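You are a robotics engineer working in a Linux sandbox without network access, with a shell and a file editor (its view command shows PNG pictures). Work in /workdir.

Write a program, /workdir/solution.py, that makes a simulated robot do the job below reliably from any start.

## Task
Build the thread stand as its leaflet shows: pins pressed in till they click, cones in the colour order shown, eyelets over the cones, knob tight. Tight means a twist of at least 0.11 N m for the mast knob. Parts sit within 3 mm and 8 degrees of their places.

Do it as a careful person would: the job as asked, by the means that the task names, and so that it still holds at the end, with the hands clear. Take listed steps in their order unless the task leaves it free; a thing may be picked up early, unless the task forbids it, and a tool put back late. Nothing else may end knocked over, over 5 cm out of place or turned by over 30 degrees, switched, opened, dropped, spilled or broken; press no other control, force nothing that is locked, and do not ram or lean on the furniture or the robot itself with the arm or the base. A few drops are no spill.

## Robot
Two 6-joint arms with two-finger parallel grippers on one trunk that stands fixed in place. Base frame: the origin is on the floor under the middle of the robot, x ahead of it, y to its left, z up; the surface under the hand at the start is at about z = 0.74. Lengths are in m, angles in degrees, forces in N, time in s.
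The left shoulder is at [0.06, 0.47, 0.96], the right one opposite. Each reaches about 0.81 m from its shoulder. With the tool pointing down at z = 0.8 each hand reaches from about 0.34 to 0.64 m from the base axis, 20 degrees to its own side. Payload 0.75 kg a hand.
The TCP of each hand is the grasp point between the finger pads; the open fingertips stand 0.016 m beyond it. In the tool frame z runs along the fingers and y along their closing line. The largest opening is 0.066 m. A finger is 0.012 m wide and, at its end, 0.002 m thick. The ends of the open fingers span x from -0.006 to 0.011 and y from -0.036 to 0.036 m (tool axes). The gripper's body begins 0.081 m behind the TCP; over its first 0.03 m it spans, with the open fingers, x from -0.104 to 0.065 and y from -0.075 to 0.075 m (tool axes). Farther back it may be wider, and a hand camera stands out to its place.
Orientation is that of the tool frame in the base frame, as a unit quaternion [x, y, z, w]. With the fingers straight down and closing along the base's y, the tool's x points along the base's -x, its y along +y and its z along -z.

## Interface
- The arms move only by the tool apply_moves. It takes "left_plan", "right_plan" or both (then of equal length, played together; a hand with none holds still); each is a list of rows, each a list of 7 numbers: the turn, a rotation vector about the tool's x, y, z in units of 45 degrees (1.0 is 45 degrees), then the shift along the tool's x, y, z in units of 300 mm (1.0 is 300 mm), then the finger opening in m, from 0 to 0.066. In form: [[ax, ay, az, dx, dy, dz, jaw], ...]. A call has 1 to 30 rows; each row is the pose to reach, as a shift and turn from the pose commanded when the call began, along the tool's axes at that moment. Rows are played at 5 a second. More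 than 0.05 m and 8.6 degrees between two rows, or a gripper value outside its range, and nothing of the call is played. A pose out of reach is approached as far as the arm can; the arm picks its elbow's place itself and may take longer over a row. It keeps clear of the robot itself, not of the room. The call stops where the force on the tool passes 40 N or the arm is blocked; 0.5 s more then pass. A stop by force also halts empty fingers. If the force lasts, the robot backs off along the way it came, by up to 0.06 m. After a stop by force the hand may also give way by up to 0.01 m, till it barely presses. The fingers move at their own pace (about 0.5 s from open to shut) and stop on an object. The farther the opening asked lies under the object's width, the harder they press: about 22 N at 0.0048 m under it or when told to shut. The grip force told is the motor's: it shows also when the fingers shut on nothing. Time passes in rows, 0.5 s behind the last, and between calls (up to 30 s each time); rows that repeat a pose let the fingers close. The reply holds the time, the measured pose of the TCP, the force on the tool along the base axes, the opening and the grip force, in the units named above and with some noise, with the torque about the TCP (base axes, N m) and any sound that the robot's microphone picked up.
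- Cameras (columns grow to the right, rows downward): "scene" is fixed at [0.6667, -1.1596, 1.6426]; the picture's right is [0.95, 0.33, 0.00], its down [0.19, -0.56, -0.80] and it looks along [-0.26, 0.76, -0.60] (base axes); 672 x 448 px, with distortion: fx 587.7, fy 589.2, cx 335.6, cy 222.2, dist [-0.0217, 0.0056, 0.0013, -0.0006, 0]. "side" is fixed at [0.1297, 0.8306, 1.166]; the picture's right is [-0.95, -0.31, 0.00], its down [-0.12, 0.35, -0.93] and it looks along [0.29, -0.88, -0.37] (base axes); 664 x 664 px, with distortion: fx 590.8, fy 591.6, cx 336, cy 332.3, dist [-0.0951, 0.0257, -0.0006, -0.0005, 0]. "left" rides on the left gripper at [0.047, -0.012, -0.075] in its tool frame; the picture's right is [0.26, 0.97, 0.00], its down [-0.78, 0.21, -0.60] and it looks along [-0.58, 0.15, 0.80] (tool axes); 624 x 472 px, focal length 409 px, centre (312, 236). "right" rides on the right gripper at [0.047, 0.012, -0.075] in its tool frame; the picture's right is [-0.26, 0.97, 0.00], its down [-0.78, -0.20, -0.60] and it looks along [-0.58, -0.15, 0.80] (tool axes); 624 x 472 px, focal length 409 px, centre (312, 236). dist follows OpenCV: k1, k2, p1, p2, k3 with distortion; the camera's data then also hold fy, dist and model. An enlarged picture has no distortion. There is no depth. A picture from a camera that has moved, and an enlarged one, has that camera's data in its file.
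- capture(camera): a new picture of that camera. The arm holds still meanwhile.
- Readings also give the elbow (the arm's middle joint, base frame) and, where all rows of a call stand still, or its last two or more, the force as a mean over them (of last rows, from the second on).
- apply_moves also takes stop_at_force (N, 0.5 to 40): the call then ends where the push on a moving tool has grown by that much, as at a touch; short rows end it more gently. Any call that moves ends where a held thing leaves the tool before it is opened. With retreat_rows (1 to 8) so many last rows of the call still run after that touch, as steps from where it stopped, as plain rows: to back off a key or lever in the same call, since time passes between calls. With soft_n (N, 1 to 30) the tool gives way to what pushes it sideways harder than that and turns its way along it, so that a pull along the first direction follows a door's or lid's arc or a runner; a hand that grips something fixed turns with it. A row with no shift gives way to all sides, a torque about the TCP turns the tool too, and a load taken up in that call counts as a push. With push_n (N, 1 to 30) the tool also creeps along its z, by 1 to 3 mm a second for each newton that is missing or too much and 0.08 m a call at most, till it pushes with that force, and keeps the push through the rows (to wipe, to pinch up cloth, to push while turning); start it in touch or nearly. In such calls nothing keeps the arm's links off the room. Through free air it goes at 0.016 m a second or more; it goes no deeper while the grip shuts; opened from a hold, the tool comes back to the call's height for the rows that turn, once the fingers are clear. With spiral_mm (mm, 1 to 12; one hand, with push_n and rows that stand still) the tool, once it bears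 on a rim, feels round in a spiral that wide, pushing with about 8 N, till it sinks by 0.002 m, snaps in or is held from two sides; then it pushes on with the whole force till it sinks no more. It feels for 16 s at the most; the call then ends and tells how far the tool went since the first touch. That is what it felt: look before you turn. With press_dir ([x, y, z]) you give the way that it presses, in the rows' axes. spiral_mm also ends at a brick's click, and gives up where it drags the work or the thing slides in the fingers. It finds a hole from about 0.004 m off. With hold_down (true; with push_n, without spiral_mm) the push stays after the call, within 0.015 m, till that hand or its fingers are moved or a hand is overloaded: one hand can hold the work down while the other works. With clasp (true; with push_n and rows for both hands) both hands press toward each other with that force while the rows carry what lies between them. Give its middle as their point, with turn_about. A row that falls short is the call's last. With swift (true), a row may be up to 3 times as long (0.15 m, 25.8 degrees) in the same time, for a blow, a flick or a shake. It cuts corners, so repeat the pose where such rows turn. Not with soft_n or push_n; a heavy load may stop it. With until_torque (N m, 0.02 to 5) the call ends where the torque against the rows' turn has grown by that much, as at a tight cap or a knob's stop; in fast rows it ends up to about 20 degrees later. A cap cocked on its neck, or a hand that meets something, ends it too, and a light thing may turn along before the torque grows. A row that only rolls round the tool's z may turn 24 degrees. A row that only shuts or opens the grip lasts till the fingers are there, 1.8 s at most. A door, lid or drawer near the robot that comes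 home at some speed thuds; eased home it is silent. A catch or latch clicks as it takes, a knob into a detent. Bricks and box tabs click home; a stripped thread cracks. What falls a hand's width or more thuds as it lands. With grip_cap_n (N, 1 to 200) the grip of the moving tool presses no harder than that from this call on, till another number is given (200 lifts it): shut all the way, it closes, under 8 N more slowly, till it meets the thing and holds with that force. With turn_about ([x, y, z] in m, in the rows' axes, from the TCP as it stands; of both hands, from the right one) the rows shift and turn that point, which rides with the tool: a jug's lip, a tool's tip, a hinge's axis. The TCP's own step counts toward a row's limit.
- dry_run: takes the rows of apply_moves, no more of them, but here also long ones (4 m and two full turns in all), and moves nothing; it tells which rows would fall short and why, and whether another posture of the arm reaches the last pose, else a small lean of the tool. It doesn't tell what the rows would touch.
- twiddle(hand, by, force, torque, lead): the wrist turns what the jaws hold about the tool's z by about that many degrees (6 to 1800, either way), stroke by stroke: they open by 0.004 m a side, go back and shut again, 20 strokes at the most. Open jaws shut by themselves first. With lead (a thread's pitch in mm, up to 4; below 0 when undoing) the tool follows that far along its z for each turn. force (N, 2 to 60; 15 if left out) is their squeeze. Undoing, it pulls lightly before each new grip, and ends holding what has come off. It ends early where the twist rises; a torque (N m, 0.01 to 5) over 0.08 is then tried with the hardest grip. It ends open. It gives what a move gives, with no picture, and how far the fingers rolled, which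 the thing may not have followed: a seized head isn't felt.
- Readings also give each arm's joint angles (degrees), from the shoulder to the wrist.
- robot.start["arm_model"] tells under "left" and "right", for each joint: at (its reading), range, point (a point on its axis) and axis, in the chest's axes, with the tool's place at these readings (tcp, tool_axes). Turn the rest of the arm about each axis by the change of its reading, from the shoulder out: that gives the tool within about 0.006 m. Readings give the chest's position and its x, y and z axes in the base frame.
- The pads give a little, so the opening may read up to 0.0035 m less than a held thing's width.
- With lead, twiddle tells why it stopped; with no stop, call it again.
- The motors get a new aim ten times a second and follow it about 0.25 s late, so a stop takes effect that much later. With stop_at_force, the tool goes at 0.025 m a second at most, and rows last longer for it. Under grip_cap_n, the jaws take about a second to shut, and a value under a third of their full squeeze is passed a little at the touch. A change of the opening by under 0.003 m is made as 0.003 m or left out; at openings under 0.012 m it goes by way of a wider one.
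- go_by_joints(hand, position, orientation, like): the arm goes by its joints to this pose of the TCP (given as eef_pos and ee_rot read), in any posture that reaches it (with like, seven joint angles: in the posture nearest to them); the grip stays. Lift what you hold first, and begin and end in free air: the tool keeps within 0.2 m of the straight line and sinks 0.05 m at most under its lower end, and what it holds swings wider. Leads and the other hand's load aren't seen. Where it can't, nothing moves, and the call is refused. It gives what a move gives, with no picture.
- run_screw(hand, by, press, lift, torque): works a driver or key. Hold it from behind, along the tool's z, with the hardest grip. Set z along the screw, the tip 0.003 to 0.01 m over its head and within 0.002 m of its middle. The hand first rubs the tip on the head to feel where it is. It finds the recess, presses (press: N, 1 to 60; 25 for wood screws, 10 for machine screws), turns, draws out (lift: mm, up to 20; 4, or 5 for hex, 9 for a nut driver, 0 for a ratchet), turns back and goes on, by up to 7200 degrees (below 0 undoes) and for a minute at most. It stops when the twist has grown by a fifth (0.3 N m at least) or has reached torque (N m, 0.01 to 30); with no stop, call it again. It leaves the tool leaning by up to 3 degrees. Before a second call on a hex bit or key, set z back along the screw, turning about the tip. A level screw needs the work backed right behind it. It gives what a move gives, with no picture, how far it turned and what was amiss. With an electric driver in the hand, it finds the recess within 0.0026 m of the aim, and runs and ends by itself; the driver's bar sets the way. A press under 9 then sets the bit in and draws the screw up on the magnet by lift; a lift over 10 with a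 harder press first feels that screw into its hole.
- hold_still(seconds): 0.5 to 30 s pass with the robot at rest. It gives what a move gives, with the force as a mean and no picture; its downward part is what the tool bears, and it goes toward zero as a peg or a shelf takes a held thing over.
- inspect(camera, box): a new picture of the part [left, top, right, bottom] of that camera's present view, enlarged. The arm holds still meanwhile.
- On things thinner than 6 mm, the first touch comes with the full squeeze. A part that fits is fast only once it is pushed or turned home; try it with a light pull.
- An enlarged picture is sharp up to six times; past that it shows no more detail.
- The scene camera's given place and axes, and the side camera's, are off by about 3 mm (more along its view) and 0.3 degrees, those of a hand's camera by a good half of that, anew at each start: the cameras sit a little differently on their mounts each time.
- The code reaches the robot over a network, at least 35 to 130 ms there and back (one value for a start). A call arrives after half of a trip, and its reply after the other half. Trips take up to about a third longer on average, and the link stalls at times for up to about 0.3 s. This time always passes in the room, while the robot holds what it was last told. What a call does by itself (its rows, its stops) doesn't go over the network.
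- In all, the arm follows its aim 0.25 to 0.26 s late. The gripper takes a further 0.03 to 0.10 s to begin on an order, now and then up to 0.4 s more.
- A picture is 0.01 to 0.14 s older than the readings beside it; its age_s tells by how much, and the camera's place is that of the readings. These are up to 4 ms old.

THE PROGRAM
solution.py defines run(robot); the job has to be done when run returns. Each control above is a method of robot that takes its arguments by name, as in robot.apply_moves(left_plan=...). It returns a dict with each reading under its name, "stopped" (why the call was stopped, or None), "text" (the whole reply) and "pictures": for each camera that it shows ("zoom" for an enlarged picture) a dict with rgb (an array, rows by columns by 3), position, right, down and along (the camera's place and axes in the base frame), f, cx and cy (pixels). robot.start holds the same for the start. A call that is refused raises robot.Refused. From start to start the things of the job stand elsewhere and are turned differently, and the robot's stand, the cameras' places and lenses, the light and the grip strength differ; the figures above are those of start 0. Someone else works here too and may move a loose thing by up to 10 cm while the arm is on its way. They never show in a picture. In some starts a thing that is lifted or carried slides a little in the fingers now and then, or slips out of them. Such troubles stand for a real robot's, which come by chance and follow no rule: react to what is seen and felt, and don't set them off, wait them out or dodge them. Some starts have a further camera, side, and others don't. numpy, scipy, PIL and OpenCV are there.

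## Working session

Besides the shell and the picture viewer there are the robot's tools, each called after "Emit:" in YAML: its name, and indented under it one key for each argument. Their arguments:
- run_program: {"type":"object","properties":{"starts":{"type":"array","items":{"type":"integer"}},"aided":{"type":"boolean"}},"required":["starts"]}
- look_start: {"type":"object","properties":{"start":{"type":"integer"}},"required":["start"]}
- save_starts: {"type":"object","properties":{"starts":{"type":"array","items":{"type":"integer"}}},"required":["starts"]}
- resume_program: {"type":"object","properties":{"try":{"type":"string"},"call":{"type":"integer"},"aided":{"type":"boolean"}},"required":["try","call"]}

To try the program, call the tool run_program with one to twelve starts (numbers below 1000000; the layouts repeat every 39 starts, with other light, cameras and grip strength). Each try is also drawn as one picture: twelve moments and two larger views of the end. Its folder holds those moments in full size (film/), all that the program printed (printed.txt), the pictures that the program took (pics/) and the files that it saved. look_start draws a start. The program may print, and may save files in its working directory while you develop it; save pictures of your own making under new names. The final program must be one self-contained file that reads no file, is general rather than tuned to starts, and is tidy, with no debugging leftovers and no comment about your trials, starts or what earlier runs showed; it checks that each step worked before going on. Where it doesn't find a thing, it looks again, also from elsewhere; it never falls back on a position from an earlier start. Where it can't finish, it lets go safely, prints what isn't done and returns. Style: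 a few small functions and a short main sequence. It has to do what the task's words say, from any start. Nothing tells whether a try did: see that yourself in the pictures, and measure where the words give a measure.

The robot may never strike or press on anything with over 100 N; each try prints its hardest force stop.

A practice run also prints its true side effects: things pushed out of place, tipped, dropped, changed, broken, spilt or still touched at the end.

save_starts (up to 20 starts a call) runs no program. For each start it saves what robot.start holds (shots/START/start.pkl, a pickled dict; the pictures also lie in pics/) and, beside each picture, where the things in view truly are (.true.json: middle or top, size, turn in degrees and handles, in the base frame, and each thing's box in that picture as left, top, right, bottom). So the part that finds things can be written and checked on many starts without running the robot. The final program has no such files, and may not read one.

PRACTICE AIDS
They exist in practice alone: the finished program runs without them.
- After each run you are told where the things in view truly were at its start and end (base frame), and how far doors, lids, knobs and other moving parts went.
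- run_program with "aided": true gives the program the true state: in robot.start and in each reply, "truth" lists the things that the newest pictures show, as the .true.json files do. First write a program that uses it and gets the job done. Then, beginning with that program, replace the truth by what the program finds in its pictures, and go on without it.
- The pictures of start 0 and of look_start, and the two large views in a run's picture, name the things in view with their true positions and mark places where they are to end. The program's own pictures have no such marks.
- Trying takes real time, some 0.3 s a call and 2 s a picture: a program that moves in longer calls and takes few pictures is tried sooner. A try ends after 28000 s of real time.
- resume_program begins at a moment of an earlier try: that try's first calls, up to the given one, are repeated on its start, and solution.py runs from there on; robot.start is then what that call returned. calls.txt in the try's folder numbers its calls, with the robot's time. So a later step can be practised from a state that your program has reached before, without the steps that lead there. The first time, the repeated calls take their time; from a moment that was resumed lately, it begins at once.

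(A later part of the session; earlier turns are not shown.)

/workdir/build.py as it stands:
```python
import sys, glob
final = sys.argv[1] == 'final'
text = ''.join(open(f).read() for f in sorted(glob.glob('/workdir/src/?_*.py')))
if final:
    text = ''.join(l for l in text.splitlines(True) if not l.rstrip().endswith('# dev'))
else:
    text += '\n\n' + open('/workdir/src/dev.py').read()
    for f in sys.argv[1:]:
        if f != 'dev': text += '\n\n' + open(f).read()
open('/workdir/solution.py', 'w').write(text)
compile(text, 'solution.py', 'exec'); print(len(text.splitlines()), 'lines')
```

```bash
cd /workdir; find runs -name '*.jpg' -delete; rm -rf runs/*/looks src_old* view/*; find runs -name '*.state' | cut -d/ -f2 | sort | uniq -c | tr '\n' ' '; echo; cat tools/feas.py tools/lib.py tools/step.sh tools/brief.sh; ls exp; cat exp/full.py; cp -r src src_bak1; python build.py exp/common.py exp/full.py; find . -type f | wc -l
```

```text
      1 014_start4       1 017_start3       1 017_start4       1 017_start6       1 017_start7       1 017_start8       1 017_start9       1 018_start4       2 019_start4       2 020_start4       1 021_start4       3 022_start4       1 023_start4       1 024_start4       1 025_start4       6 026_start4       4 027_start4       1 028_start4       1 029_start4       6 030_start4       2 031_start4       3 032_start4       8 033_start4       1 036_start4       6 037_start0       3 037_start19      14 037_start2      14 037_start23       9 037_start28      14 037_start3      16 037_start34      15 037_start7       4 038_start0       9 042_start0 
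exec(open('/workdir/tools/off.py').read())
import json
_st['verbose']=False
PLATE={int(k):v for k,v in json.load(open('/workdir/tools/plates.json')).items()}
def true_cell(n):
    c=Cell(Fake(n)); T=true_things(n); by=lambda s:[t for t in T if t['name']==s]
    bx,by_=PLATE[n]; c.base.suppose(shift([bx,by_,TABLE]),0); c.rest.shape=SURROUNDINGS; c.rest.suppose(c.base.pose(),0)
    c.leaflet.suppose(c.base.pose()@shift([.15,.02,.005])@spin(1,30*DEG),0)
    at=lambda t:shift([*t['centre'][:2],TABLE])
    for g,s in((c.pads,'felt pad'),(c.holders,'cone holder'),(c.cones,'overlock cone'),([c.bobbin],'wound bobbin')):
        for k,t in zip(g,by(s)): k.suppose(at(t),0)
    t=by('guide bar')[0]; c.bar.suppose(at(t)@spin(2,(t['yaw']+90)*DEG)@shift(.0289*X),0)
    t=by('mast')[0]; c.rack.suppose(at(t)@spin(2,(t['yaw']+90)*DEG)@shift(.1*Y),0); c.mast.suppose(c.rack.pose()@shift([0,-.1,.004]),0,c.rack)
    for k,p in enumerate(c.pins): p.suppose(c.rack.pose()@shift([0,.1-.05*k,.004]),0,c.rack)
    r=np.random.default_rng(n)
    while True:
        p=c.base.point((r.uniform(-200,-80),r.uniform(-330,200),0))
        if c.vacant(p[None],None)>.035: break
    c.knob.suppose(shift(p),0)
    for a in c.arms: a.reading=solve(a.root(),outlook(a,*OUTLOOKS[-1]))
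    return c
_st['plans']=False
def bring(c,things,seat,out):
    things=[t for t in things if not t.placed]
    for hop in range(4):
        try: cost,t,arm,g,s=plan(things,seat)
        except Trouble:
            t=things[0]; why=[int(np.isfinite(rate(a,t,t.pose(),.045)).any()) for a in c.arms]+[int(np.isfinite(rate_seat(a,t,seat)).any()) for a in c.arms]
            out.append(f'**{t.name.split()[-1]}{why}{((t.point()-c.base.point())[:2]/MM).round()}**'); t.suppose(seat.pose(),0,seat.parent); t.placed=True; return t
        if t in things: things=[t]
        t.suppose(s.pose(),0,s.parent); G=HANDLING[t.shape].grips[g]; tilt=np.arctan2(-G[2,0],-G[2,2])/DEG
        out.append(f"{t.name.split()[-1][:3]}:{arm.side[0]}{tilt:.0f}/{cost:.1f}{'' if s is seat else '>'}{'*'*int(cost>(4 if s is seat else 8))}")
        if s is seat: t.placed=seat.depth>0; return t
    out.append('**LOOP**'); t.suppose(seat.pose(),0,seat.parent); t.placed=True; return t
def whole(n):
    c=true_cell(n); out=[]; t0=time.process_time()
    for things,seat in steps(c): bring(c,things,seat,out)
    arm,tools=sweep(c.knob)
    print(n,PLATE[n],' '.join(o for o in out if ALL or '*' in o),sum('>' in o for o in out),'relays',arm.side,4*len(tools),f'{time.process_time()-t0:.0f}s',flush=True)
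ALL=False
if __name__=='__main__':
    ALL=len(sys.argv)<6
    for n in map(int,sys.argv[1:]): whole(n)
import glob,sys,pickle
for f in sorted(glob.glob('/workdir/src/?_*.py'))+['/workdir/src/dev.py']: exec(compile(open(f).read(),f,'exec'))
sys.path.insert(0,'/workdir/tools'); from mont import mont
import json
def load_pic(f):
    d=json.load(open(f[:-4]+'.json')); d['rgb']=cv2.imread(f)[...,::-1].copy(); return d
class Fake:
    def __init__(s,n): s.start=pickle.load(open(f'/workdir/shots/{n%39}/start.pkl','rb'))
_st['save']=False
#!/bin/bash
# step.sh RUN STEP [lines] [width] : log of one step, good fits of other things dropped
awk -v s="STEP $2 " 'index($0,"STEP ")==1{on=index($0,s)==1; if(on) name=$3=="felt"?"pad":$3=="cone"?"holder":$3=="guide"?"bar":$4=="cone"?$3:$3} on && !/not in view/ && (!/^   fit/ || index($0,name))' /workdir/runs/$1/log.txt | sed -E 's/ M \[[^]]*\]//; s/ +/ /g; s/ sd \[[^]]*\]//; s/\[ /[/g; s/ \]/]/g; s/felt pad/pad/; s/share //; s/ n [0-9]+//' | head -${3:-60} | cut -c1-${4:-140}
#!/bin/bash
# brief.sh RUNPREFIX : steps, plans and troubles
for d in /workdir/runs/$1*; do echo "== $(basename $d)"; grep -E "^(STEP|PLAN|Trying|Stopped|The thread|missing)|truth|STOPPED" $d/log.txt | sed -E 's/ +/ /g; s/ cpu [0-9]+ wall/ w/; s/^PLAN [a-z ]+ at / /; s/\.\]/]/g; s/\. / /g; s/ off 0//; s/goal \[[^]]*\]/goal/; s/cost //' | cut -c1-${2:-150} | awk '/^STEP/{printf "\n%s",$0; next} /^ \[/{printf "%s;",$0; next} {printf "\n   %s",$0}'; echo; done
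common.py
e1.py
e10.py
e11.py
e12.py
e13.py
e14.py
e15.py
e16.py
e2.py
e3.py
e4.py
e5.py
e6.py
e7.py
e8.py
e9.py
full.py
r.py
def run(robot): go_on(robot)
1819 lines
1124
```

Emit:
run_program:
  starts: [41,49,52,54]
  aided: true

```text
start 41: the program ran to its end; ended at 1354 s after 766 calls; force stops 0; side effects: none; picture: runs/053_start41/film.png
truly, at the start (base frame, m): felt pad middle [0.433, -0.297, 0.744], turned -105.0 degrees; cone holder middle [0.684, -0.506, 0.759], turned -49.0 degrees; overlock cone middle [0.522, 0.225, 0.795], turned -54.0 degrees; felt pad middle [0.435, -0.39, 0.744], turned -90.0 degrees; cone holder middle [0.293, -0.432, 0.759], turned 177.0 degrees; overlock cone middle [0.695, 0.261, 0.795], turned 170.0 degrees; felt pad middle [0.269, -0.255, 0.744], turned 65.0 degrees; cone holder middle [0.364, -0.459, 0.759], turned -70.0 degrees; overlock cone middle [0.571, 0.355, 0.795], turned -78.0 degrees; felt pad middle [0.411, -0.548, 0.744], turned -98.0 degrees; cone holder middle [0.294, -0.13, 0.759], turned -132.0 degrees; overlock cone middle [0.319, -0.01, 0.795], turned -85.0 degrees; mast middle [0.52, -0.528, 0.856], turned -94.0 degrees; guide bar middle [0.358, 0.339, 0.746], turned 90.0 degrees; wound bobbin middle [0.554, -0.047, 0.745], turned -160.0 degrees; spool pin middle [0.532, -0.328, 0.795], turned -94.0 degrees
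truly, at the end (base frame, m): felt pad middle [0.442, -0.022, 0.766], turned 163.0 degrees; cone holder middle [0.442, 0.064, 0.788], turned 32.0 degrees; overlock cone middle [0.442, 0.065, 0.825], turned -73.0 degrees; felt pad middle [0.442, 0.064, 0.766], turned 40.0 degrees; cone holder middle [0.442, -0.195, 0.788], turned 96.0 degrees; overlock cone middle [0.441, -0.021, 0.825], turned 145.0 degrees; felt pad middle [0.442, -0.194, 0.766], turned -47.0 degrees; cone holder middle [0.442, -0.109, 0.788], turned -135.0 degrees; overlock cone middle [0.443, -0.108, 0.825], turned 160.0 degrees; felt pad middle [0.442, -0.108, 0.766], turned -158.0 degrees; cone holder middle [0.442, -0.022, 0.788], turned 118.0 degrees; overlock cone middle [0.443, -0.194, 0.825], turned -115.0 degrees; mast middle [0.502, -0.062, 0.856], turned -90.0 degrees; guide bar middle [0.562, -0.04, 0.778], turned -79.0 degrees; wound bobbin middle [0.503, -0.194, 0.767], turned -131.0 degrees; spool pin middle [0.442, 0.064, 0.795], turned 32.0 degrees

start 49: the program ran to its end; ended at 1990 s after 1065 calls; force stops 0; side effects: none; picture: runs/053_start49/film.png
truly, at the start (base frame, m): felt pad middle [0.684, -0.279, 0.744], turned -134.0 degrees; cone holder middle [0.466, -0.294, 0.759], turned 62.0 degrees; overlock cone middle [0.553, 0.258, 0.795], turned -169.0 degrees; felt pad middle [0.371, -0.455, 0.744], turned 16.0 degrees; cone holder middle [0.466, -0.406, 0.759], turned -169.0 degrees; overlock cone middle [0.476, 0.357, 0.795], turned 147.0 degrees; felt pad middle [0.33, -0.052, 0.744], turned -168.0 degrees; cone holder middle [0.317, -0.334, 0.759], turned 15.0 degrees; overlock cone middle [0.595, 0.367, 0.795], turned 156.0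 degrees; felt pad middle [0.738, -0.42, 0.744], turned -80.0 degrees; cone holder middle [0.338, 0.029, 0.759], turned 161.0 degrees; overlock cone middle [0.452, 0.236, 0.795], turned -76.0 degrees; mast middle [0.585, -0.44, 0.856], turned -90.0 degrees; guide bar middle [0.337, 0.253, 0.746], turned -99.0 degrees; wound bobbin middle [0.303, -0.24, 0.745], turned -156.0 degrees; spool pin middle [0.585, -0.24, 0.795], turned -90.0 degrees
truly, at the end (base frame, m): felt pad middle [0.492, -0.144, 0.766], turned -135.0 degrees; cone holder middle [0.492, 0.114, 0.788], turned -165.0 degrees; overlock cone middle [0.493, 0.115, 0.825], turned -179.0 degrees; felt pad middle [0.491, -0.058, 0.766], turned 167.0 degrees; cone holder middle [0.491, -0.058, 0.788], turned -33.0 degrees; overlock cone middle [0.492, 0.028, 0.825], turned 10.0 degrees; felt pad middle [0.492, 0.028, 0.766], turned -135.0 degrees; cone holder middle [0.492, -0.144, 0.788], turned 142.0 degrees; overlock cone middle [0.491, -0.057, 0.825], turned 171.0 degrees; felt pad middle [0.492, 0.114, 0.766], turned -16.0 degrees; cone holder middle [0.492, 0.028, 0.788], turned -125.0 degrees; overlock cone middle [0.492, -0.144, 0.825], turned -27.0 degrees; mast middle [0.552, -0.015, 0.856], turned -91.0 degrees; guide bar middle [0.523, -0.015, 0.95], turned -91.0 degrees; wound bobbin middle [0.551, -0.144, 0.767], turned 80.0 degrees; spool pin middle [0.492, 0.114, 0.795], turned -3.0 degrees

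start 52: the program ran to its end; ended at 1545 s after 877 calls; force stops 0; side effects: none; picture: runs/053_start52/film.png
truly, at the start (base frame, m): felt pad middle [0.485, -0.25, 0.744], turned -77.0 degrees; cone holder middle [0.5, -0.424, 0.759], turned 159.0 degrees; overlock cone middle [0.535, 0.246, 0.795], turned 50.0 degrees; felt pad middle [0.688, -0.301, 0.744], turned -75.0 degrees; cone holder middle [0.428, -0.439, 0.759], turned 141.0 degrees; overlock cone middle [0.45, 0.381, 0.795], turned 27.0 degrees; felt pad middle [0.399, -0.28, 0.744], turned -94.0 degrees; cone holder middle [0.335, -0.461, 0.759], turned -95.0 degrees; overlock cone middle [0.682, 0.402, 0.795], turned -105.0 degrees; felt pad middle [0.397, -0.194, 0.744], turned 4.0 degrees; cone holder middle [0.345, 0.003, 0.759], turned 12.0 degrees; overlock cone middle [0.63, 0.309, 0.795], turned -107.0 degrees; mast middle [0.585, -0.44, 0.856], turned -90.0 degrees; guide bar middle [0.331, 0.293, 0.746], turned -94.0 degrees; wound bobbin middle [0.304, -0.21, 0.745], turned 149.0 degrees; spool pin middle [0.585, -0.24, 0.795], turned -90.0 degrees
truly, at the end (base frame, m): felt pad middle [0.491, 0.114, 0.766], turned -99.0 degrees; cone holder middle [0.491, 0.114, 0.788], turned -75.0 degrees; overlock cone middle [0.491, 0.115, 0.825], turned 36.0 degrees; felt pad middle [0.492, -0.143, 0.766], turned -11.0 degrees; cone holder middle [0.492, -0.058, 0.788], turned 79.0 degrees; overlock cone middle [0.492, 0.028, 0.825], turned -115.0 degrees; felt pad middle [0.491, -0.058, 0.766], turned 19.0 degrees; cone holder middle [0.492, -0.144, 0.788], turned -173.0 degrees; overlock cone middle [0.491, -0.058, 0.825], turned -117.0 degrees; felt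 pad middle [0.492, 0.028, 0.766], turned 120.0 degrees; cone holder middle [0.492, 0.028, 0.788], turned -25.0 degrees; overlock cone middle [0.494, -0.144, 0.825], turned -175.0 degrees; mast middle [0.553, -0.014, 0.856], turned 180.0 degrees; guide bar middle [0.567, 0.016, 0.765], turned -97.0 degrees; wound bobbin middle [0.552, -0.144, 0.767], turned -127.0 degrees; spool pin middle [0.492, 0.114, 0.795], turned -2.0 degrees

start 54: the program ran to its end; ended at 1948 s after 998 calls; force stops 0; side effects: none; picture: runs/053_start54/film.png
truly, at the start (base frame, m): felt pad middle [0.429, -0.423, 0.744], turned -80.0 degrees; cone holder middle [0.377, -0.188, 0.759], turned 130.0 degrees; overlock cone middle [0.338, 0.138, 0.795], turned -107.0 degrees; felt pad middle [0.719, -0.268, 0.744], turned 75.0 degrees; cone holder middle [0.435, -0.312, 0.759], turned -107.0 degrees; overlock cone middle [0.45, 0.294, 0.795], turned -171.0 degrees; felt pad middle [0.288, -0.129, 0.744], turned -74.0 degrees; cone holder middle [0.288, -0.407, 0.759], turned 79.0 degrees; overlock cone middle [0.61, 0.359, 0.795], turned -163.0 degrees; felt pad middle [0.301, -0.277, 0.744], turned 164.0 degrees; cone holder middle [0.356, -0.349, 0.759], turned 174.0 degrees; overlock cone middle [0.334, -0.021, 0.795], turned -68.0 degrees; mast middle [0.533, -0.387, 0.856], turned -87.0 degrees; guide bar middle [0.404, 0.482, 0.746], turned -162.0 degrees; wound bobbin middle [0.305, 0.247, 0.745], turned 9.0 degrees; spool pin middle [0.523, -0.187, 0.795], turned -87.0 degrees
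truly, at the end (base frame, m): felt pad middle [0.442, 0.078, 0.766], turned -132.0 degrees; cone holder middle [0.442, 0.078, 0.788], turned 46.0 degrees; overlock cone middle [0.443, 0.164, 0.825], turned 172.0 degrees; felt pad middle [0.442, -0.094, 0.766], turned -175.0 degrees; cone holder middle [0.442, -0.008, 0.788], turned 17.0 degrees; overlock cone middle [0.443, 0.078, 0.825], turned -115.0 degrees; felt pad middle [0.442, -0.008, 0.766], turned -167.0 degrees; overlock cone middle [0.442, -0.007, 0.825], turned 171.0 degrees; felt pad middle [0.442, 0.164, 0.766], turned -35.0 degrees; cone holder middle [0.443, 0.164, 0.788], turned 115.0 degrees; overlock cone middle [0.441, -0.095, 0.825], turned -80.0 degrees; mast middle [0.502, 0.035, 0.856], turned -92.0 degrees; guide bar middle [0.473, 0.037, 0.95], turned -92.0 degrees; wound bobbin middle [0.501, -0.094, 0.767], turned -103.0 degrees; spool pin middle [0.442, 0.164, 0.795], turned 28.0 degrees; spool pin middle [0.442, 0.078, 0.795], turned 7.0 degrees
```

```bash
cd /workdir; cat > tools/summ.sh <<'E'
#!/bin/bash
for d in /workdir/runs/$1*; do echo == $(basename $d); grep -E "^(STEP|Trying|Stopped|The thread|missing|SKEW)" $d/log.txt | awk '/^STEP/{s=$2" "$3; next} {print "  ["s"] "$0}' | cut -c1-${2:-150}; done
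E
chmod +x tools/summ.sh; tools/summ.sh 053; for s in 41 52; do echo; awk '/^STEP/{on=/guide/} on' runs/053_start$s/log.txt | grep -vE "fit .*(cone|pad|pin|bobbin|base|knob|rack|leaflet)|not in view|locate base|LOOK" | sed -E 's/ M \[[^]]*\]//; s/ +/ /g; s/\[ /[/g' | head -70 | cut -c1-175; done
```

```text
== 053_start41
  [20 guide] Trying again: the guide bar is not where it was thought to be.
  [20 guide] Trying FAILED STEP no way to bring the guide bar to its place
  [21 knob] Trying FAILED STEP no way to bring the knob to its place
  [21 knob] Stopped: no way to bring the knob to its place. Not done: guide bar, knob, tightening the knob
== 053_start49
  [tighten cpu] SKEW -0.42731651030624873 h 1.6252638565652546
  [end cpu] The thread stand is built.
== 053_start52
  [16 cream] Trying again: the cream cone slipped out.
  [18 purple] Trying again: the purple cone slipped out.
  [19 guide] Trying again: the left hand does not get to its place.
  [19 guide] Trying FAILED STEP no way to bring the guide bar to its place
  [20 knob] Trying FAILED STEP no way to bring the knob to its place
  [20 knob] Stopped: no way to bring the knob to its place. Not done: guide bar, knob, tightening the knob
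== 053_start54
  [tighten cpu] SKEW -1.0537440625894217 h -0.5247224602373137
  [end cpu] The thread stand is built.

STEP 20 guide bar cpu 306 wall 1826
PLAN guide bar at [326. 252. 740.] left cost 2.3 tilt 48 off 31 goal [0. 0. 200.]
 fit 1984 l guide bar share 0.71 n 203 w 0.9 d [0.3 0.1 -0.2] [-0.1 -0. 0.1] sd [0.06 0.38 0.19 0.09 0.11 0.06] 
 fit 1985 l guide bar share 0.55 n 196 w 0.7 d [-0.1 0. 0. ] [-0. -0. 0.] sd [0.05 0.34 0.16 0.07 0.1 0.04] 
 fit 1986 l guide bar share 0.74 n 203 w 0.4 d [0. -0.1 -0.1] [-0. 0. -0.] sd [0.06 0.31 0.15 0.06 0.09 0.06] 
 fit 1987 l guide bar share 0.56 n 196 w 0.6 d [-0.1 0. 0. ] [-0. -0. 0.] sd [0.05 0.3 0.15 0.06 0.08 0.04] 
 locate guide bar [0.74 0.56] own [-11.4 34.4 0.2 0.1 -0. -8.9]
 fit 1988 l guide bar share 0.69 n 203 w 0.7 d [0.2 -0. -0.3] [-0.2 0.1 0. ] sd [0.07 0.42 0.21 0.1 0.19 0.06] 
 fit 1989 l guide bar share 0.55 n 196 w 0.3 d [-0. -0.1 -0. ] [-0. -0. -0.] sd [0.07 0.45 0.22 0.07 0.14 0.05] 
 fit 1990 l guide bar share 0.75 n 203 w 0.5 d [0.1 -0.2 -0.1] [-0. 0. 0.] sd [0.06 0.36 0.18 0.06 0.12 0.06] 
 fit 1991 l guide bar share 0.53 n 196 w 0.3 d [-0. -0. 0.] [0. -0. -0.] sd [0.06 0.35 0.17 0.06 0.1 0.05] 
 locate guide bar [0.75 0.53] own [-11.5 35. -0.1 0.2 -0.1 -9. ]
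 fit 1992 l guide bar share 0.61 n 196 w 2.3 d [0.7 -2.5 -1.5] [-0.4 0. -0.1] sd [0.07 0.59 0.23 0.12 0.21 0.05] 
 fit 1993 l guide bar share 0.69 n 205 w 0.8 d [-0.1 0. 0. ] [-0. -0. -0.] sd [0.07 0.48 0.21 0.09 0.15 0.04] 
 fit 1994 l guide bar share 0.62 n 195 w 0.7 d [0.1 -0.4 -0.1] [-0. 0. -0.] sd [0.05 0.38 0.17 0.07 0.12 0.05] 
 fit 1995 l guide bar share 0.69 n 205 w 0.7 d [-0.1 0.1 0. ] [-0. -0. -0.] sd [0.06 0.37 0.17 0.06 0.11 0.04] 
 locate guide bar [0.69 0.62] own [-11.8 37.3 -0.9 0.5 -0.1 -9.1]
1244.6 l settle p [324.3 216.5 771.8] err [-1. -4.1 0.9] [-0.3 0.1 -0.5] F [-3.4 3.4 3.3] gap 0.0333 0.1 
1246.2 l settle p [325.5 221.9 770.6] err [0.2 1.3 -0.2] [0.1 0. 0. ] F [-3.7 4.6 2.1] gap 0.0333 0.1 
1247.6 l lower 0.0 p [326.1 220.6 758.4] err [0.8 -0. 0. ] [-0. -0.2 0.1] F [-2.1 5.4 3.8] gap 0.0333 0.1 
1248.6 l gripped p [326.3 220.2 758.1] F [-1.6 3.41 2.36] gap 0.0171 30.8 
 watch right merit 2.79 az 177 el -3 dist 0.21
 fit 1996 r mast share 0.87 n 229 w 2.1 d [0.3 1.1 -0.3] [-0.1 0. 0.2] sd [0.75 0.21 0.11 0.07 0.21 0.88] 
 fit 1997 l mast share 0.66 n 50 w 3.5 d [0.7 0.3 -0.2] [0. 0.5 1.9] sd [0.51 0.79 0.43 0.1 0.14 0.5 ] 
 fit 1998 r mast share 0.67 n 55 w 2.0 d [-0. -0.2 0.1] [0. 0. -0.7] sd [0.71 0.22 0.03 0.06 0.12 0.37] 
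 fit 1999 l mast share 0.63 n 17 w 1.0 d [0. -0.9 -2.1] [0. -0. 0.2] sd [0.49 0.76 0.37 0.09 0.13 0.29] 
 fit 2000 r guide bar share 0.45 n 109 w 2.8 d [0.1 -2.8 6.3] [-8.9 1.4 0.5] sd [0.38 0.23 0.14 0.1 0.18 0.32] 
 fit 2001 l guide bar share 0.21 n 114 w 1.5 d [-0.4 -0.7 0.1] [0.1 0. -0.3] sd [0.14 0.23 0.17 0.11 0.17 0.14] FAIL
 fit 2002 r guide bar share 0.18 n 12 w 0.8 d [0.1 -0. -0.2] [-0. 0.1 -0. ] sd [0.51 0.26 0.14 0.1 0.17 0.32] FAIL
 fit 2003 l guide bar share 0.15 n 77 w 1.1 d [-0.2 -0.1 -0.4] [0.1 0.1 -0.3] sd [0.17 0.46 0.2 0.11 0.17 0.16] FAIL
 fit 2004 r guide bar share 0.35 n 109 w 0.5 d [0. -0.3 -0. ] [-0.1 0.1 -0. ] sd [0.38 0.18 0.14 0.12 0.18 0.27] FAIL
 fit 2005 l guide bar share 0.47 n 113 w 4.6 d [-0.8 -0.7 -1.9] [3.2 -0.1 -1. ] sd [0.09 0.19 0.13 0.13 0.19 0.11] 
 fit 2006 r guide bar share 0.26 n 15 w 0.2 d [-0. -0. 0.1] [0. -0. 0.] sd [0.46 0.4 0.14 0.15 0.19 0.13] FAIL
 fit 2007 l guide bar share 0.29 n 84 w 2.7 d [0.3 0.5 0.3] [0.1 -0.1 0.1] sd [0.1 0.23 0.13 0.12 0.15 0.1 ] FAIL
 locate guide bar [0. 0.47 0. 0. ] own [-3.5 -0.3 0.9 1.3 -5.6 -0.6]
 fit 2008 r guide bar share 0.28 n 101 w 3.9 d [1.9 0.8 1.3] [4.3 -3.1 3.5] sd [0.65 0.53 0.31 0.15 0.35 0.61] FAIL
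 fit 2009 l guide bar share 0.45 n 141 w 2.9 d [1.8 -6.7 2.3] [-0.1 -0.1 3.2] sd [0.17 0.64 0.21 0.1 0.24 0.09] 
 fit 2010 r guide bar share 0.23 n 19 w 2.4 d [-0.2 0.3 1.7] [-0. -0.1 -0. ] sd [0.55 0.78 0.14 0.13 0.25 0.12] FAIL
 fit 2011 l guide bar share 0.44 n 79 w 0.9 d [-0.1 0.6 0.1] [0.1 0. 0. ] sd [0.11 0.36 0.14 0.09 0.18 0.07] 
 fit 2012 r guide bar share 0.29 n 102 w 4.0 d [-0.1 -0.3 2.5] [-3.4 -0. -0. ] sd [0.52 0.31 0.19 0.12 0.17 0.23] FAIL
 fit 2013 l guide bar share 0.45 n 142 w 0.9 d [0.1 -0.5 -0.1] [-0.1 0. -0. ] sd [0.1 0.43 0.14 0.09 0.17 0.07] 
 fit 2014 r guide bar share 0.26 n 19 w 2.5 d [-0.2 0. 1.8] [-0.1 -0.1 -0. ] sd [0.54 0.61 0.14 0.11 0.19 0.11] FAIL
 fit 2015 l guide bar share 0.43 n 80 w 0.5 d [0. 0. -0.] [-0. 0.1 -0. ] sd [0.1 0.32 0.13 0.08 0.15 0.07] 
 locate guide bar [0. 0.45 0. 0.43] own [-6. 0.4 3.3 -2.4 -0.1 -2.1]
 fit 2016 l guide bar share 0.45 n 62 w 5.7 d [-2.9 -11.2 7.4] [-8.4 3.7 -5.4] sd [0.2 0.85 0.17 0.4 0.28 0.14] 
 fit 2017 l guide bar share 0.40 n 107 w 4.8 d [0.9 -3. -0.3] [-1.7 0.3 -0.1] sd [0.22 0.45 0.22 0.18 0.19 0.13] FAIL
 fit 2018 r guide bar share 0.19 n 103 w 2.7 d [-0.5 2.3 -0.3] [0.9 0. 0.1] sd [0.45 0.21 0.2 0.12 0.18 0.13] FAIL
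 fit 2019 l guide bar share 0.45 n 54 w 1.9 d [0.1 -1.1 -0. ] [-0.7 0.1 0.1] sd [0.26 0.72 0.28 0.59 0.23 0.23] 
 fit 2020 l guide bar share 0.39 n 105 w 2.6 d [0.5 -1.7 0.1] [-1.3 -0. -0. ] sd [0.19 0.3 0.21 0.27 0.18 0.21] FAIL
 fit 2021 r guide bar share 0.19 n 104 w 3.6 d [-0.3 3. -0.7] [1.6 0.1 0.1] sd [0.46 0.23 0.18 0.12 0.16 0.19] FAIL
 locate guide bar [0. 0. 0. 0.45] own [-10.5 -0.3 6. 6.5 -9.1 0.7]
Trying again: the guide bar is not where it was thought to be.
1260.7 l MISHAP guide bar p [501.3 -30.1 1000.9] F [-9.5 6.7 -3. ] gap 0.0171 31.1 
 believed [500. -65. 987.] text: time_s: 1260.7 left_eef_pos: [0.504, -0.0337, 0.9981] left_ee_rot: [0.652, 0.644, -0.27, 0.296] left_contact_force: [-9.5, 6.7, -3.0] left_mom
 truth [('guide bar', [0.476, -0.148, 0.997], [0.28, 0.076, 0.012], -90.0)]
STATE mishap2022 call 739
1273.2 l ease 32.3 p [499.7 -30.9 1013.6] err [-1.5 -0.7 -32.3] [-0.3 -0.3 -0.9] F [-10.9 8.6 -3.1] gap 0.0171 31.2 
1275.0 l ease 19.2 p [500.2 -30.5 1026.6] err [-1.1 -0.4 -19.2] [-0.4 -0.4 -0.5] F [-9.9 8.4 -3.2] gap 0.0171 30.7 
1277.7 l ease 8.6 p [500.3 -30.3 1037.3] err [-0.9 -0.2 -8.6] [-0.2 -0.5 -0.6] F [0.1 1.3 -0.5] gap 0.0171 31.1 
1281.7 l ease -3.1 p [498.6 -30.2 1049. ] err [-2.7 -0.1 3.1] [-0.6 -0.2 -0.7] F [-4.7 3.3 -1.8] gap 0.0171 30.7 
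 locate rack [0.88 0.98 1. 1. ] own [-5.7 -9.1 -0.1 -0.1 0.1 4.5]
Trying FAILED STEP no way to bring the guide bar to its place
STATE s20 call 764

STEP 19 guide bar cpu 333 wall 1868
PLAN guide bar at [354. 294. 740.] left cost 3.6 tilt 48 off 73 goal [0. 0. 200.]
 fit 2163 l guide bar share 0.79 n 159 w 1.4 d [0.3 -2. -0.3] [-0.1 0.1 -0. ] sd [0.08 0.52 0.17 0.07 0.12 0.05] 
 fit 2164 l guide bar share 0.82 n 231 w 1.4 d [0.1 -0.6 -0.3] [-0.1 0.1 -0. ] sd [0.06 0.42 0.12 0.04 0.11 0.03] 
 fit 2165 l guide bar share 0.81 n 159 w 0.3 d [0. -0.1 -0.1] [-0. -0. -0.] sd [0.08 0.45 0.14 0.04 0.1 0.04] 
 fit 2166 l guide bar share 0.81 n 231 w 0.6 d [0. -0.2 -0.1] [-0. 0. 0.] sd [0.05 0.37 0.11 0.03 0.1 0.02] 
 locate guide bar [0.81 0.81] own [0.6 -3.9 -0.1 -0.1 0.1 5.1]
1345.9 l settle p [357.6 364.8 770. ] err [-1.7 0.4 -0.4] [0.1 0.3 0.4] F [-3.3 -1.6 2.6] gap 0.0339 0.0 
1347.5 l settle p [359.8 364.9 770.7] err [0.5 0.4 0.2] [-0.1 -0.2 -0.1] F [-3.1 -0.9 2.6] gap 0.0339 0.0 
1348.9 l lower -0.1 p [359. 365.1 757.8] err [-0.3 0.6 -0.1] [-0.1 -0. -0.2] F [-3.1 -0.2 3. ] gap 0.0339 0.1 
1350.0 l gripped p [359.7 364.6 757.7] F [-2.61 -0.08 3.17] gap 0.0173 20.2 
 watch right merit 2.67 az 171 el -8 dist 0.21
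 fit 2167 r mast share 0.68 n 243 w 1.1 d [-0.3 0.7 0.3] [0. -0. 0.3] sd [0.79 0.25 0.15 0.09 0.2 0.55] 
 fit 2168 l mast share 0.50 n 58 w 2.7 d [0.1 -4.9 -8.9] [0.1 0.3 -0.4] sd [0.43 1.19 1.36 0.1 0.14 0.41] 
 fit 2169 r mast share 0.71 n 45 w 1.6 d [1.2 -0.2 -0.3] [0.1 0.1 0.1] sd [0.67 0.27 0.06 0.07 0.12 0.32] 
 fit 2170 r guide bar share 0.27 n 105 w 4.6 d [0.7 11.3 5.1] [-6.8 -0.3 0.6] sd [0.56 0.21 0.21 0.21 0.28 0.37] FAIL
 fit 2171 l guide bar share 0.86 n 77 w 1.2 d [0.3 2. 0.5] [0.5 0.7 0.5] sd [0.09 0.31 0.08 0.05 0.12 0.05] 
 fit 2172 r guide bar share 0.90 n 36 w 1.9 d [0.1 -0.3 -1.2] [0.1 0.1 0. ] sd [0.48 0.2 0.14 0.06 0.13 0.08] 
 fit 2173 l guide bar share 0.96 n 60 w 0.7 d [0. -0. -0.1] [0. 0. 0.] sd [0.06 0.37 0.06 0.04 0.11 0.03] 
 fit 2174 r guide bar share 0.41 n 95 w 4.3 d [-0.3 0.4 3.4] [-0.8 -0. -0. ] sd [0.44 0.14 0.15 0.13 0.16 0.21] 
 fit 2175 l guide bar share 0.00 n 75 w 6.6 d [-1.5 -0.5 -1.1] [0.3 0.1 -0.9] sd [0.14 0.34 0.12 0.07 0.12 0.08] FAIL
 fit 2176 r guide bar share 0.30 n 29 w 0.1 d [0. -0. -0.] [-0. 0. -0.] sd [0.49 0.2 0.15 0.12 0.16 0.21] FAIL
 fit 2177 l guide bar share 0.19 n 46 w 1.0 d [-0.1 -0.1 -0. ] [0.1 -0. -0.1] sd [0.15 0.4 0.19 0.12 0.16 0.08] FAIL
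 locate guide bar [0.41 0. 0. 0. ] own [-1.2 -0.1 -3.8 0.1 -0.3 -0.8]
 fit 2178 r guide bar share 0.31 n 106 w 3.0 d [2.5 11.9 7.3] [-9.5 -2.1 1.8] sd [0.73 0.22 0.24 0.17 0.28 0.34] FAIL
 fit 2179 l guide bar share 0.79 n 76 w 1.5 d [0.1 2. 0.8] [0.8 0. 0.8] sd [0.11 0.41 0.11 0.07 0.16 0.06] 
 fit 2180 r guide bar share 0.91 n 35 w 2.7 d [0.1 -0.3 -1.5] [-0.1 0. -0. ] sd [0.49 0.22 0.13 0.06 0.15 0.08] 
 fit 2181 l guide bar share 0.94 n 60 w 2.0 d [0.1 0.2 -0.3] [0.1 0.1 0. ] sd [0.06 0.37 0.06 0.04 0.12 0.04] 
 fit 2182 r guide bar share 0.41 n 94 w 4.5 d [-0.1 0.4 3.5] [-0.9 0.4 -0. ] sd [0.42 0.14 0.15 0.13 0.16 0.2 ] 
 fit 2183 l guide bar share 0.24 n 73 w 2.9 d [0.4 0.1 -0.3] [-0.2 -0.1 0.3] sd [0.15 0.29 0.12 0.06 0.11 0.08] FAIL
 fit 2184 r guide bar share 0.30 n 29 w 0.8 d [0. -0. -0.1] [-0. 0. -0.] sd [0.48 0.2 0.15 0.13 0.16 0.2 ] FAIL
 fit 2185 l guide bar share 0.05 n 39 w 1.4 d [0.1 0.1 0.1] [-0.1 -0. 0.2] sd [0.21 0.4 0.18 0.13 0.16 0.11] FAIL
 locate guide bar [0.41 0. 0. 0. ] own [-1.3 -0.7 -4.3 -0.3 -0.2 -0.8]
 fit 2186 l guide bar share 0.93 n 61 w 1.1 d [1. -3.5 -0.2] [0.5 0.4 0.4] sd [0.31 2.14 0.29 0.15 0.76 0.14] 
 fit 2187 r guide bar share 0.97 n 32 w 0.6 d [0.2 -0.9 -0.3] [0.1 -0. 0.1] sd [0.53 1.71 0.18 0.06 0.73 0.11] 
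 fit 2188 l guide bar share 0.78 n 82 w 1.3 d [0. 0. 0.1] [-0.1 -0.4 -0. ] sd [0.12 0.93 0.11 0.05 0.21 0.05] 
 fit 2189 r guide bar share 0.46 n 65 w 2.5 d [-0. -2.5 0.1] [0. -0.5 0. ] sd [0.47 0.28 0.14 0.06 0.12 0.09] 
 fit 2190 l guide bar share 0.97 n 69 w 0.7 d [-0.2 0. 0.2] [-0.1 -0. -0.1] sd [0.08 0.76 0.08 0.04 0.23 0.04] 
 fit 2191 r guide bar share 0.89 n 36 w 2.3 d [-0. 1.1 -0.2] [0.1 -0.2 -0. ] sd [0.48 0.36 0.13 0.06 0.21 0.08] 
 fit 2192 l guide bar share 0.73 n 83 w 1.8 d [-0.1 0.1 0.2] [-0. 0.2 0. ] sd [0.08 0.57 0.08 0.04 0.15 0.03] 
 fit 2193 r guide bar share 0.52 n 64 w 2.5 d [-0.1 -0.8 -0. ] [-0. -0.4 0. ] sd [0.4 0.16 0.11 0.05 0.1 0.08] 
 locate guide bar [0.52 0.73 0.89 0.97] own [-4.5 0.7 4.7 -0.9 0.5 0.4]
 where guide bar [-0.1 -6.2 36.1] lean [-1.2 -0.5] yaw 0.3 sd [0.22 0.23 0.35] own [-4.5 0.7 4.7 -0.9 0.5 0.4]
1368.9 l settle p [550.1 70.5 986.3] err [0. 0.5 -2.9] [0.2 -0.1 -0.2] F [2.5 -1.7 1.3] gap 0.0173 19.8 
1370.8 l settle p [550.5 70.2 991.2] err [0.4 0.2 1.9] [0.2 -0.2 0.2] F [1.1 -1.5 1.7] gap 0.0173 20.2 
1372.6 l settle p [550.4 70.1 988. ] err [0.2 0.1 -1.3] [0. 0.4 0.2] F [-2.7 1.1 0.6] gap 0.0173 19.6 
1373.9 l lower 5.4 p [550.5 68.8 983.6] err [0.4 -1.2 5.4] [-0.7 -0. 0. ] F [10.9 -5.4 3.1] gap 0.0173 20.3 
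1374.9 l lower 1.5 p [550.1 69.2 979.8] err [0. -0.8 1.5] [-0.5 -0. 0.2] F [-1.6 1.2 2.3] gap 0.0173 20.1 
 fit 2194 r mast share 0.79 n 230 w 2.1 d [0.4 -0. -0.6] [0.4 -0.1 0.4] sd [0.6 0.2 0.16 0.07 0.22 0.51] 
 fit 2195 l mast share 0.53 n 90 w 1.2 d [-0. -1. -1.7] [0. 0.3 -0. ] sd [0.33 1.12 1.32 0.09 0.11 0.39] 
 fit 2196 r mast share 0.72 n 57 w 1.0 d [0.9 -0.2 -0.5] [0. 0. -0.1] sd [0.52 0.22 0.03 0.06 0.11 0.29] 
 fit 2197 r guide bar share 0.45 n 62 w 2.1 d [0.1 -2.2 5.7] [-1.9 -0.1 0.1] sd [0.66 0.49 0.15 0.21 0.23 0.45] 
 fit 2198 l guide bar share 0.67 n 82 w 5.4 d [-1. 0.5 -1.7] [-0.4 0.4 0.2] sd [0.1 0.35 0.11 0.07 0.12 0.06] 
 fit 2199 r guide bar share 0.09 n 41 w 3.2 d [-0.3 -0.2 0.5] [-0. -0.1 -0. ] sd [0.44 0.31 0.12 0.08 0.12 0.09] FAIL
 fit 2200 l guide bar share 0.84 n 75 w 2.6 d [0. -0.3 -0.3] [-0.1 0.1 0. ] sd [0.09 0.41 0.11 0.07 0.12 0.05] 
 fit 2201 r guide bar share 0.43 n 61 w 1.3 d [-0.4 0.5 0.1] [0.3 -0. -0.1] sd [0.46 0.26 0.12 0.16 0.16 0.21] 
 fit 2202 l guide bar share 0.67 n 81 w 2.1 d [0.1 -0.2 -0. ] [-0.3 0.1 0.2] sd [0.09 0.32 0.1 0.07 0.12 0.05] 
 fit 2203 r guide bar share 0.20 n 41 w 4.2 d [-0.3 -0.2 0.6] [-0. -0. -0.] sd [0.42 0.22 0.1 0.08 0.1 0.08] FAIL
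 fit 2204 l guide bar share 0.80 n 75 w 2.0 d [0. -0.2 -0.2] [-0.1 0.1 -0. ] sd [0.08 0.37 0.1 0.07 0.11 0.05] 
 locate guide bar [0.43 0.67 0. 0.8 ] own [-6.1 -0.4 5.3 -0.7 -1.9 -0.1]
 fit 2205 r guide bar share 0.52 n 53 w 2.8 d [-0.2 -9.3 -8.8] [-3.2 1.7 0.1] sd [1.33 0.92 0.14 0.16 0.19 0.99] 
 fit 2206 l guide bar share 0.15 n 132 w 2.5 d [3.1 2.1 0.4] [-0.3 -0. 2.3] sd [0.11 0.48 0.32 0.1 0.2 0.07] FAIL
 fit 2207 r guide bar share 0.45 n 96 w 1.6 d [-0. -0.4 -0. ] [0.1 -0.2 -0.2] sd [1.1 0.62 0.16 0.12 0.08 0.73] 
 fit 2208 l guide bar share 0.10 n 138 w 3.4 d [3.4 2.1 0.5] [-0.3 -0.1 2.4] sd [0.1 0.45 0.37 0.08 0.1 0.07] FAIL
 fit 2209 r guide bar share 0.51 n 53 w 0.3 d [0.1 -0.1 0. ] [-0. -0. 0.1] sd [1.11 0.71 0.17 0.14 0.14 0.75] 
 fit 2210 l guide bar share 0.16 n 131 w 3.3 d [3.3 2.2 0.6] [-0.3 -0. 2.4] sd [0.11 0.48 0.31 0.1 0.15 0.07] FAIL
 fit 2211 r guide bar share 0.45 n 95 w 0.5 d [0.1 0.2 -0. ] [0. -0. 0.1] sd [0.96 0.48 0.14 0.1 0.07 0.56] 
 fit 2212 l guide bar share 0.10 n 135 w 4.0 d [3.2 1.9 0.5] [-0.3 -0. 2.1] sd [0.11 0.45 0.36 0.08 0.09 0.08] FAIL
 locate guide bar [0.51 0. 0.45 0. ] own [-1.4 0.8 20. -0. -2.7 -0.7]
 fit 2213 l guide bar share 0.90 n 72 w 2.3 d [-1.5 3. 4.2] [-3.3 -0.7 -0.4] sd [0.23 4.87 0.16 0.1 0.81 0.09] 
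```

```bash
cd /workdir; ls; wc -l src/*.py; ls runs; find . -type f | wc -l
```

```text
build.py
exp
pics
runs
shots
solution.py
src
src_bak1
start0
tools
view
  164 src/a_geometry.py
  149 src/b_shapes.py
  314 src/c_vision.py
  167 src/d_arm.py
   61 src/dev.py
   99 src/e_plan.py
  159 src/f_cell.py
  167 src/g_grasp.py
  330 src/h_handle.py
  137 src/i_job.py
 1747 total
003_start4
004_start4
005_start4
006_start4
007_start4
008_start4
009_start4
010_start4
011_start1
011_start2
011_start3
011_start5
012_start2
012_start3
013_start4
014_start4
015_start4
016_start0
016_start1
016_start11
016_start12
016_start20
016_start22
016_start23
016_start3
016_start37
016_start5
017_start2
017_start23
017_start3
017_start4
017_start6
017_start7
017_start8
017_start9
018_start4
019_start4
020_start4
021_start4
022_start4
023_start4
024_start4
025_start4
026_start4
027_start4
028_start4
029_start4
030_start4
031_start4
032_start4
033_start4
034_start4
035_start4
036_start4
037_start0
037_start19
037_start2
037_start23
037_start28
037_start3
037_start34
037_start7
038_start0
039_start0
040_start0
041_start0
042_start0
043_start1
043_start11
043_start14
043_start16
043_start20
043_start23
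043_start28
043_start36
043_start38
043_start5
043_start8
043_start9
044_start20
045_start0
045_start11
045_start12
045_start2
045_start20
045_start27
045_start34
045_start36
045_start38
045_start5
045_start6
045_start9
046_start1
046_start11
046_start14
046_start16
046_start20
046_start23
046_start28
046_start36
046_start38
046_start5
046_start8
046_start9
047_start0
048_start38
049_start28
050_start0
050_start12
050_start19
050_start27
050_start3
050_start30
050_start37
050_start7
051_start0
051_start12
051_start19
051_start27
051_start3
051_start30
051_start37
051_start7
052_start41
052_start45
052_start49
052_start52
052_start54
052_start56
052_start57
052_start60
052_start61
052_start63
052_start64
052_start65
053_start41
053_start49
053_start52
053_start54
12706
```

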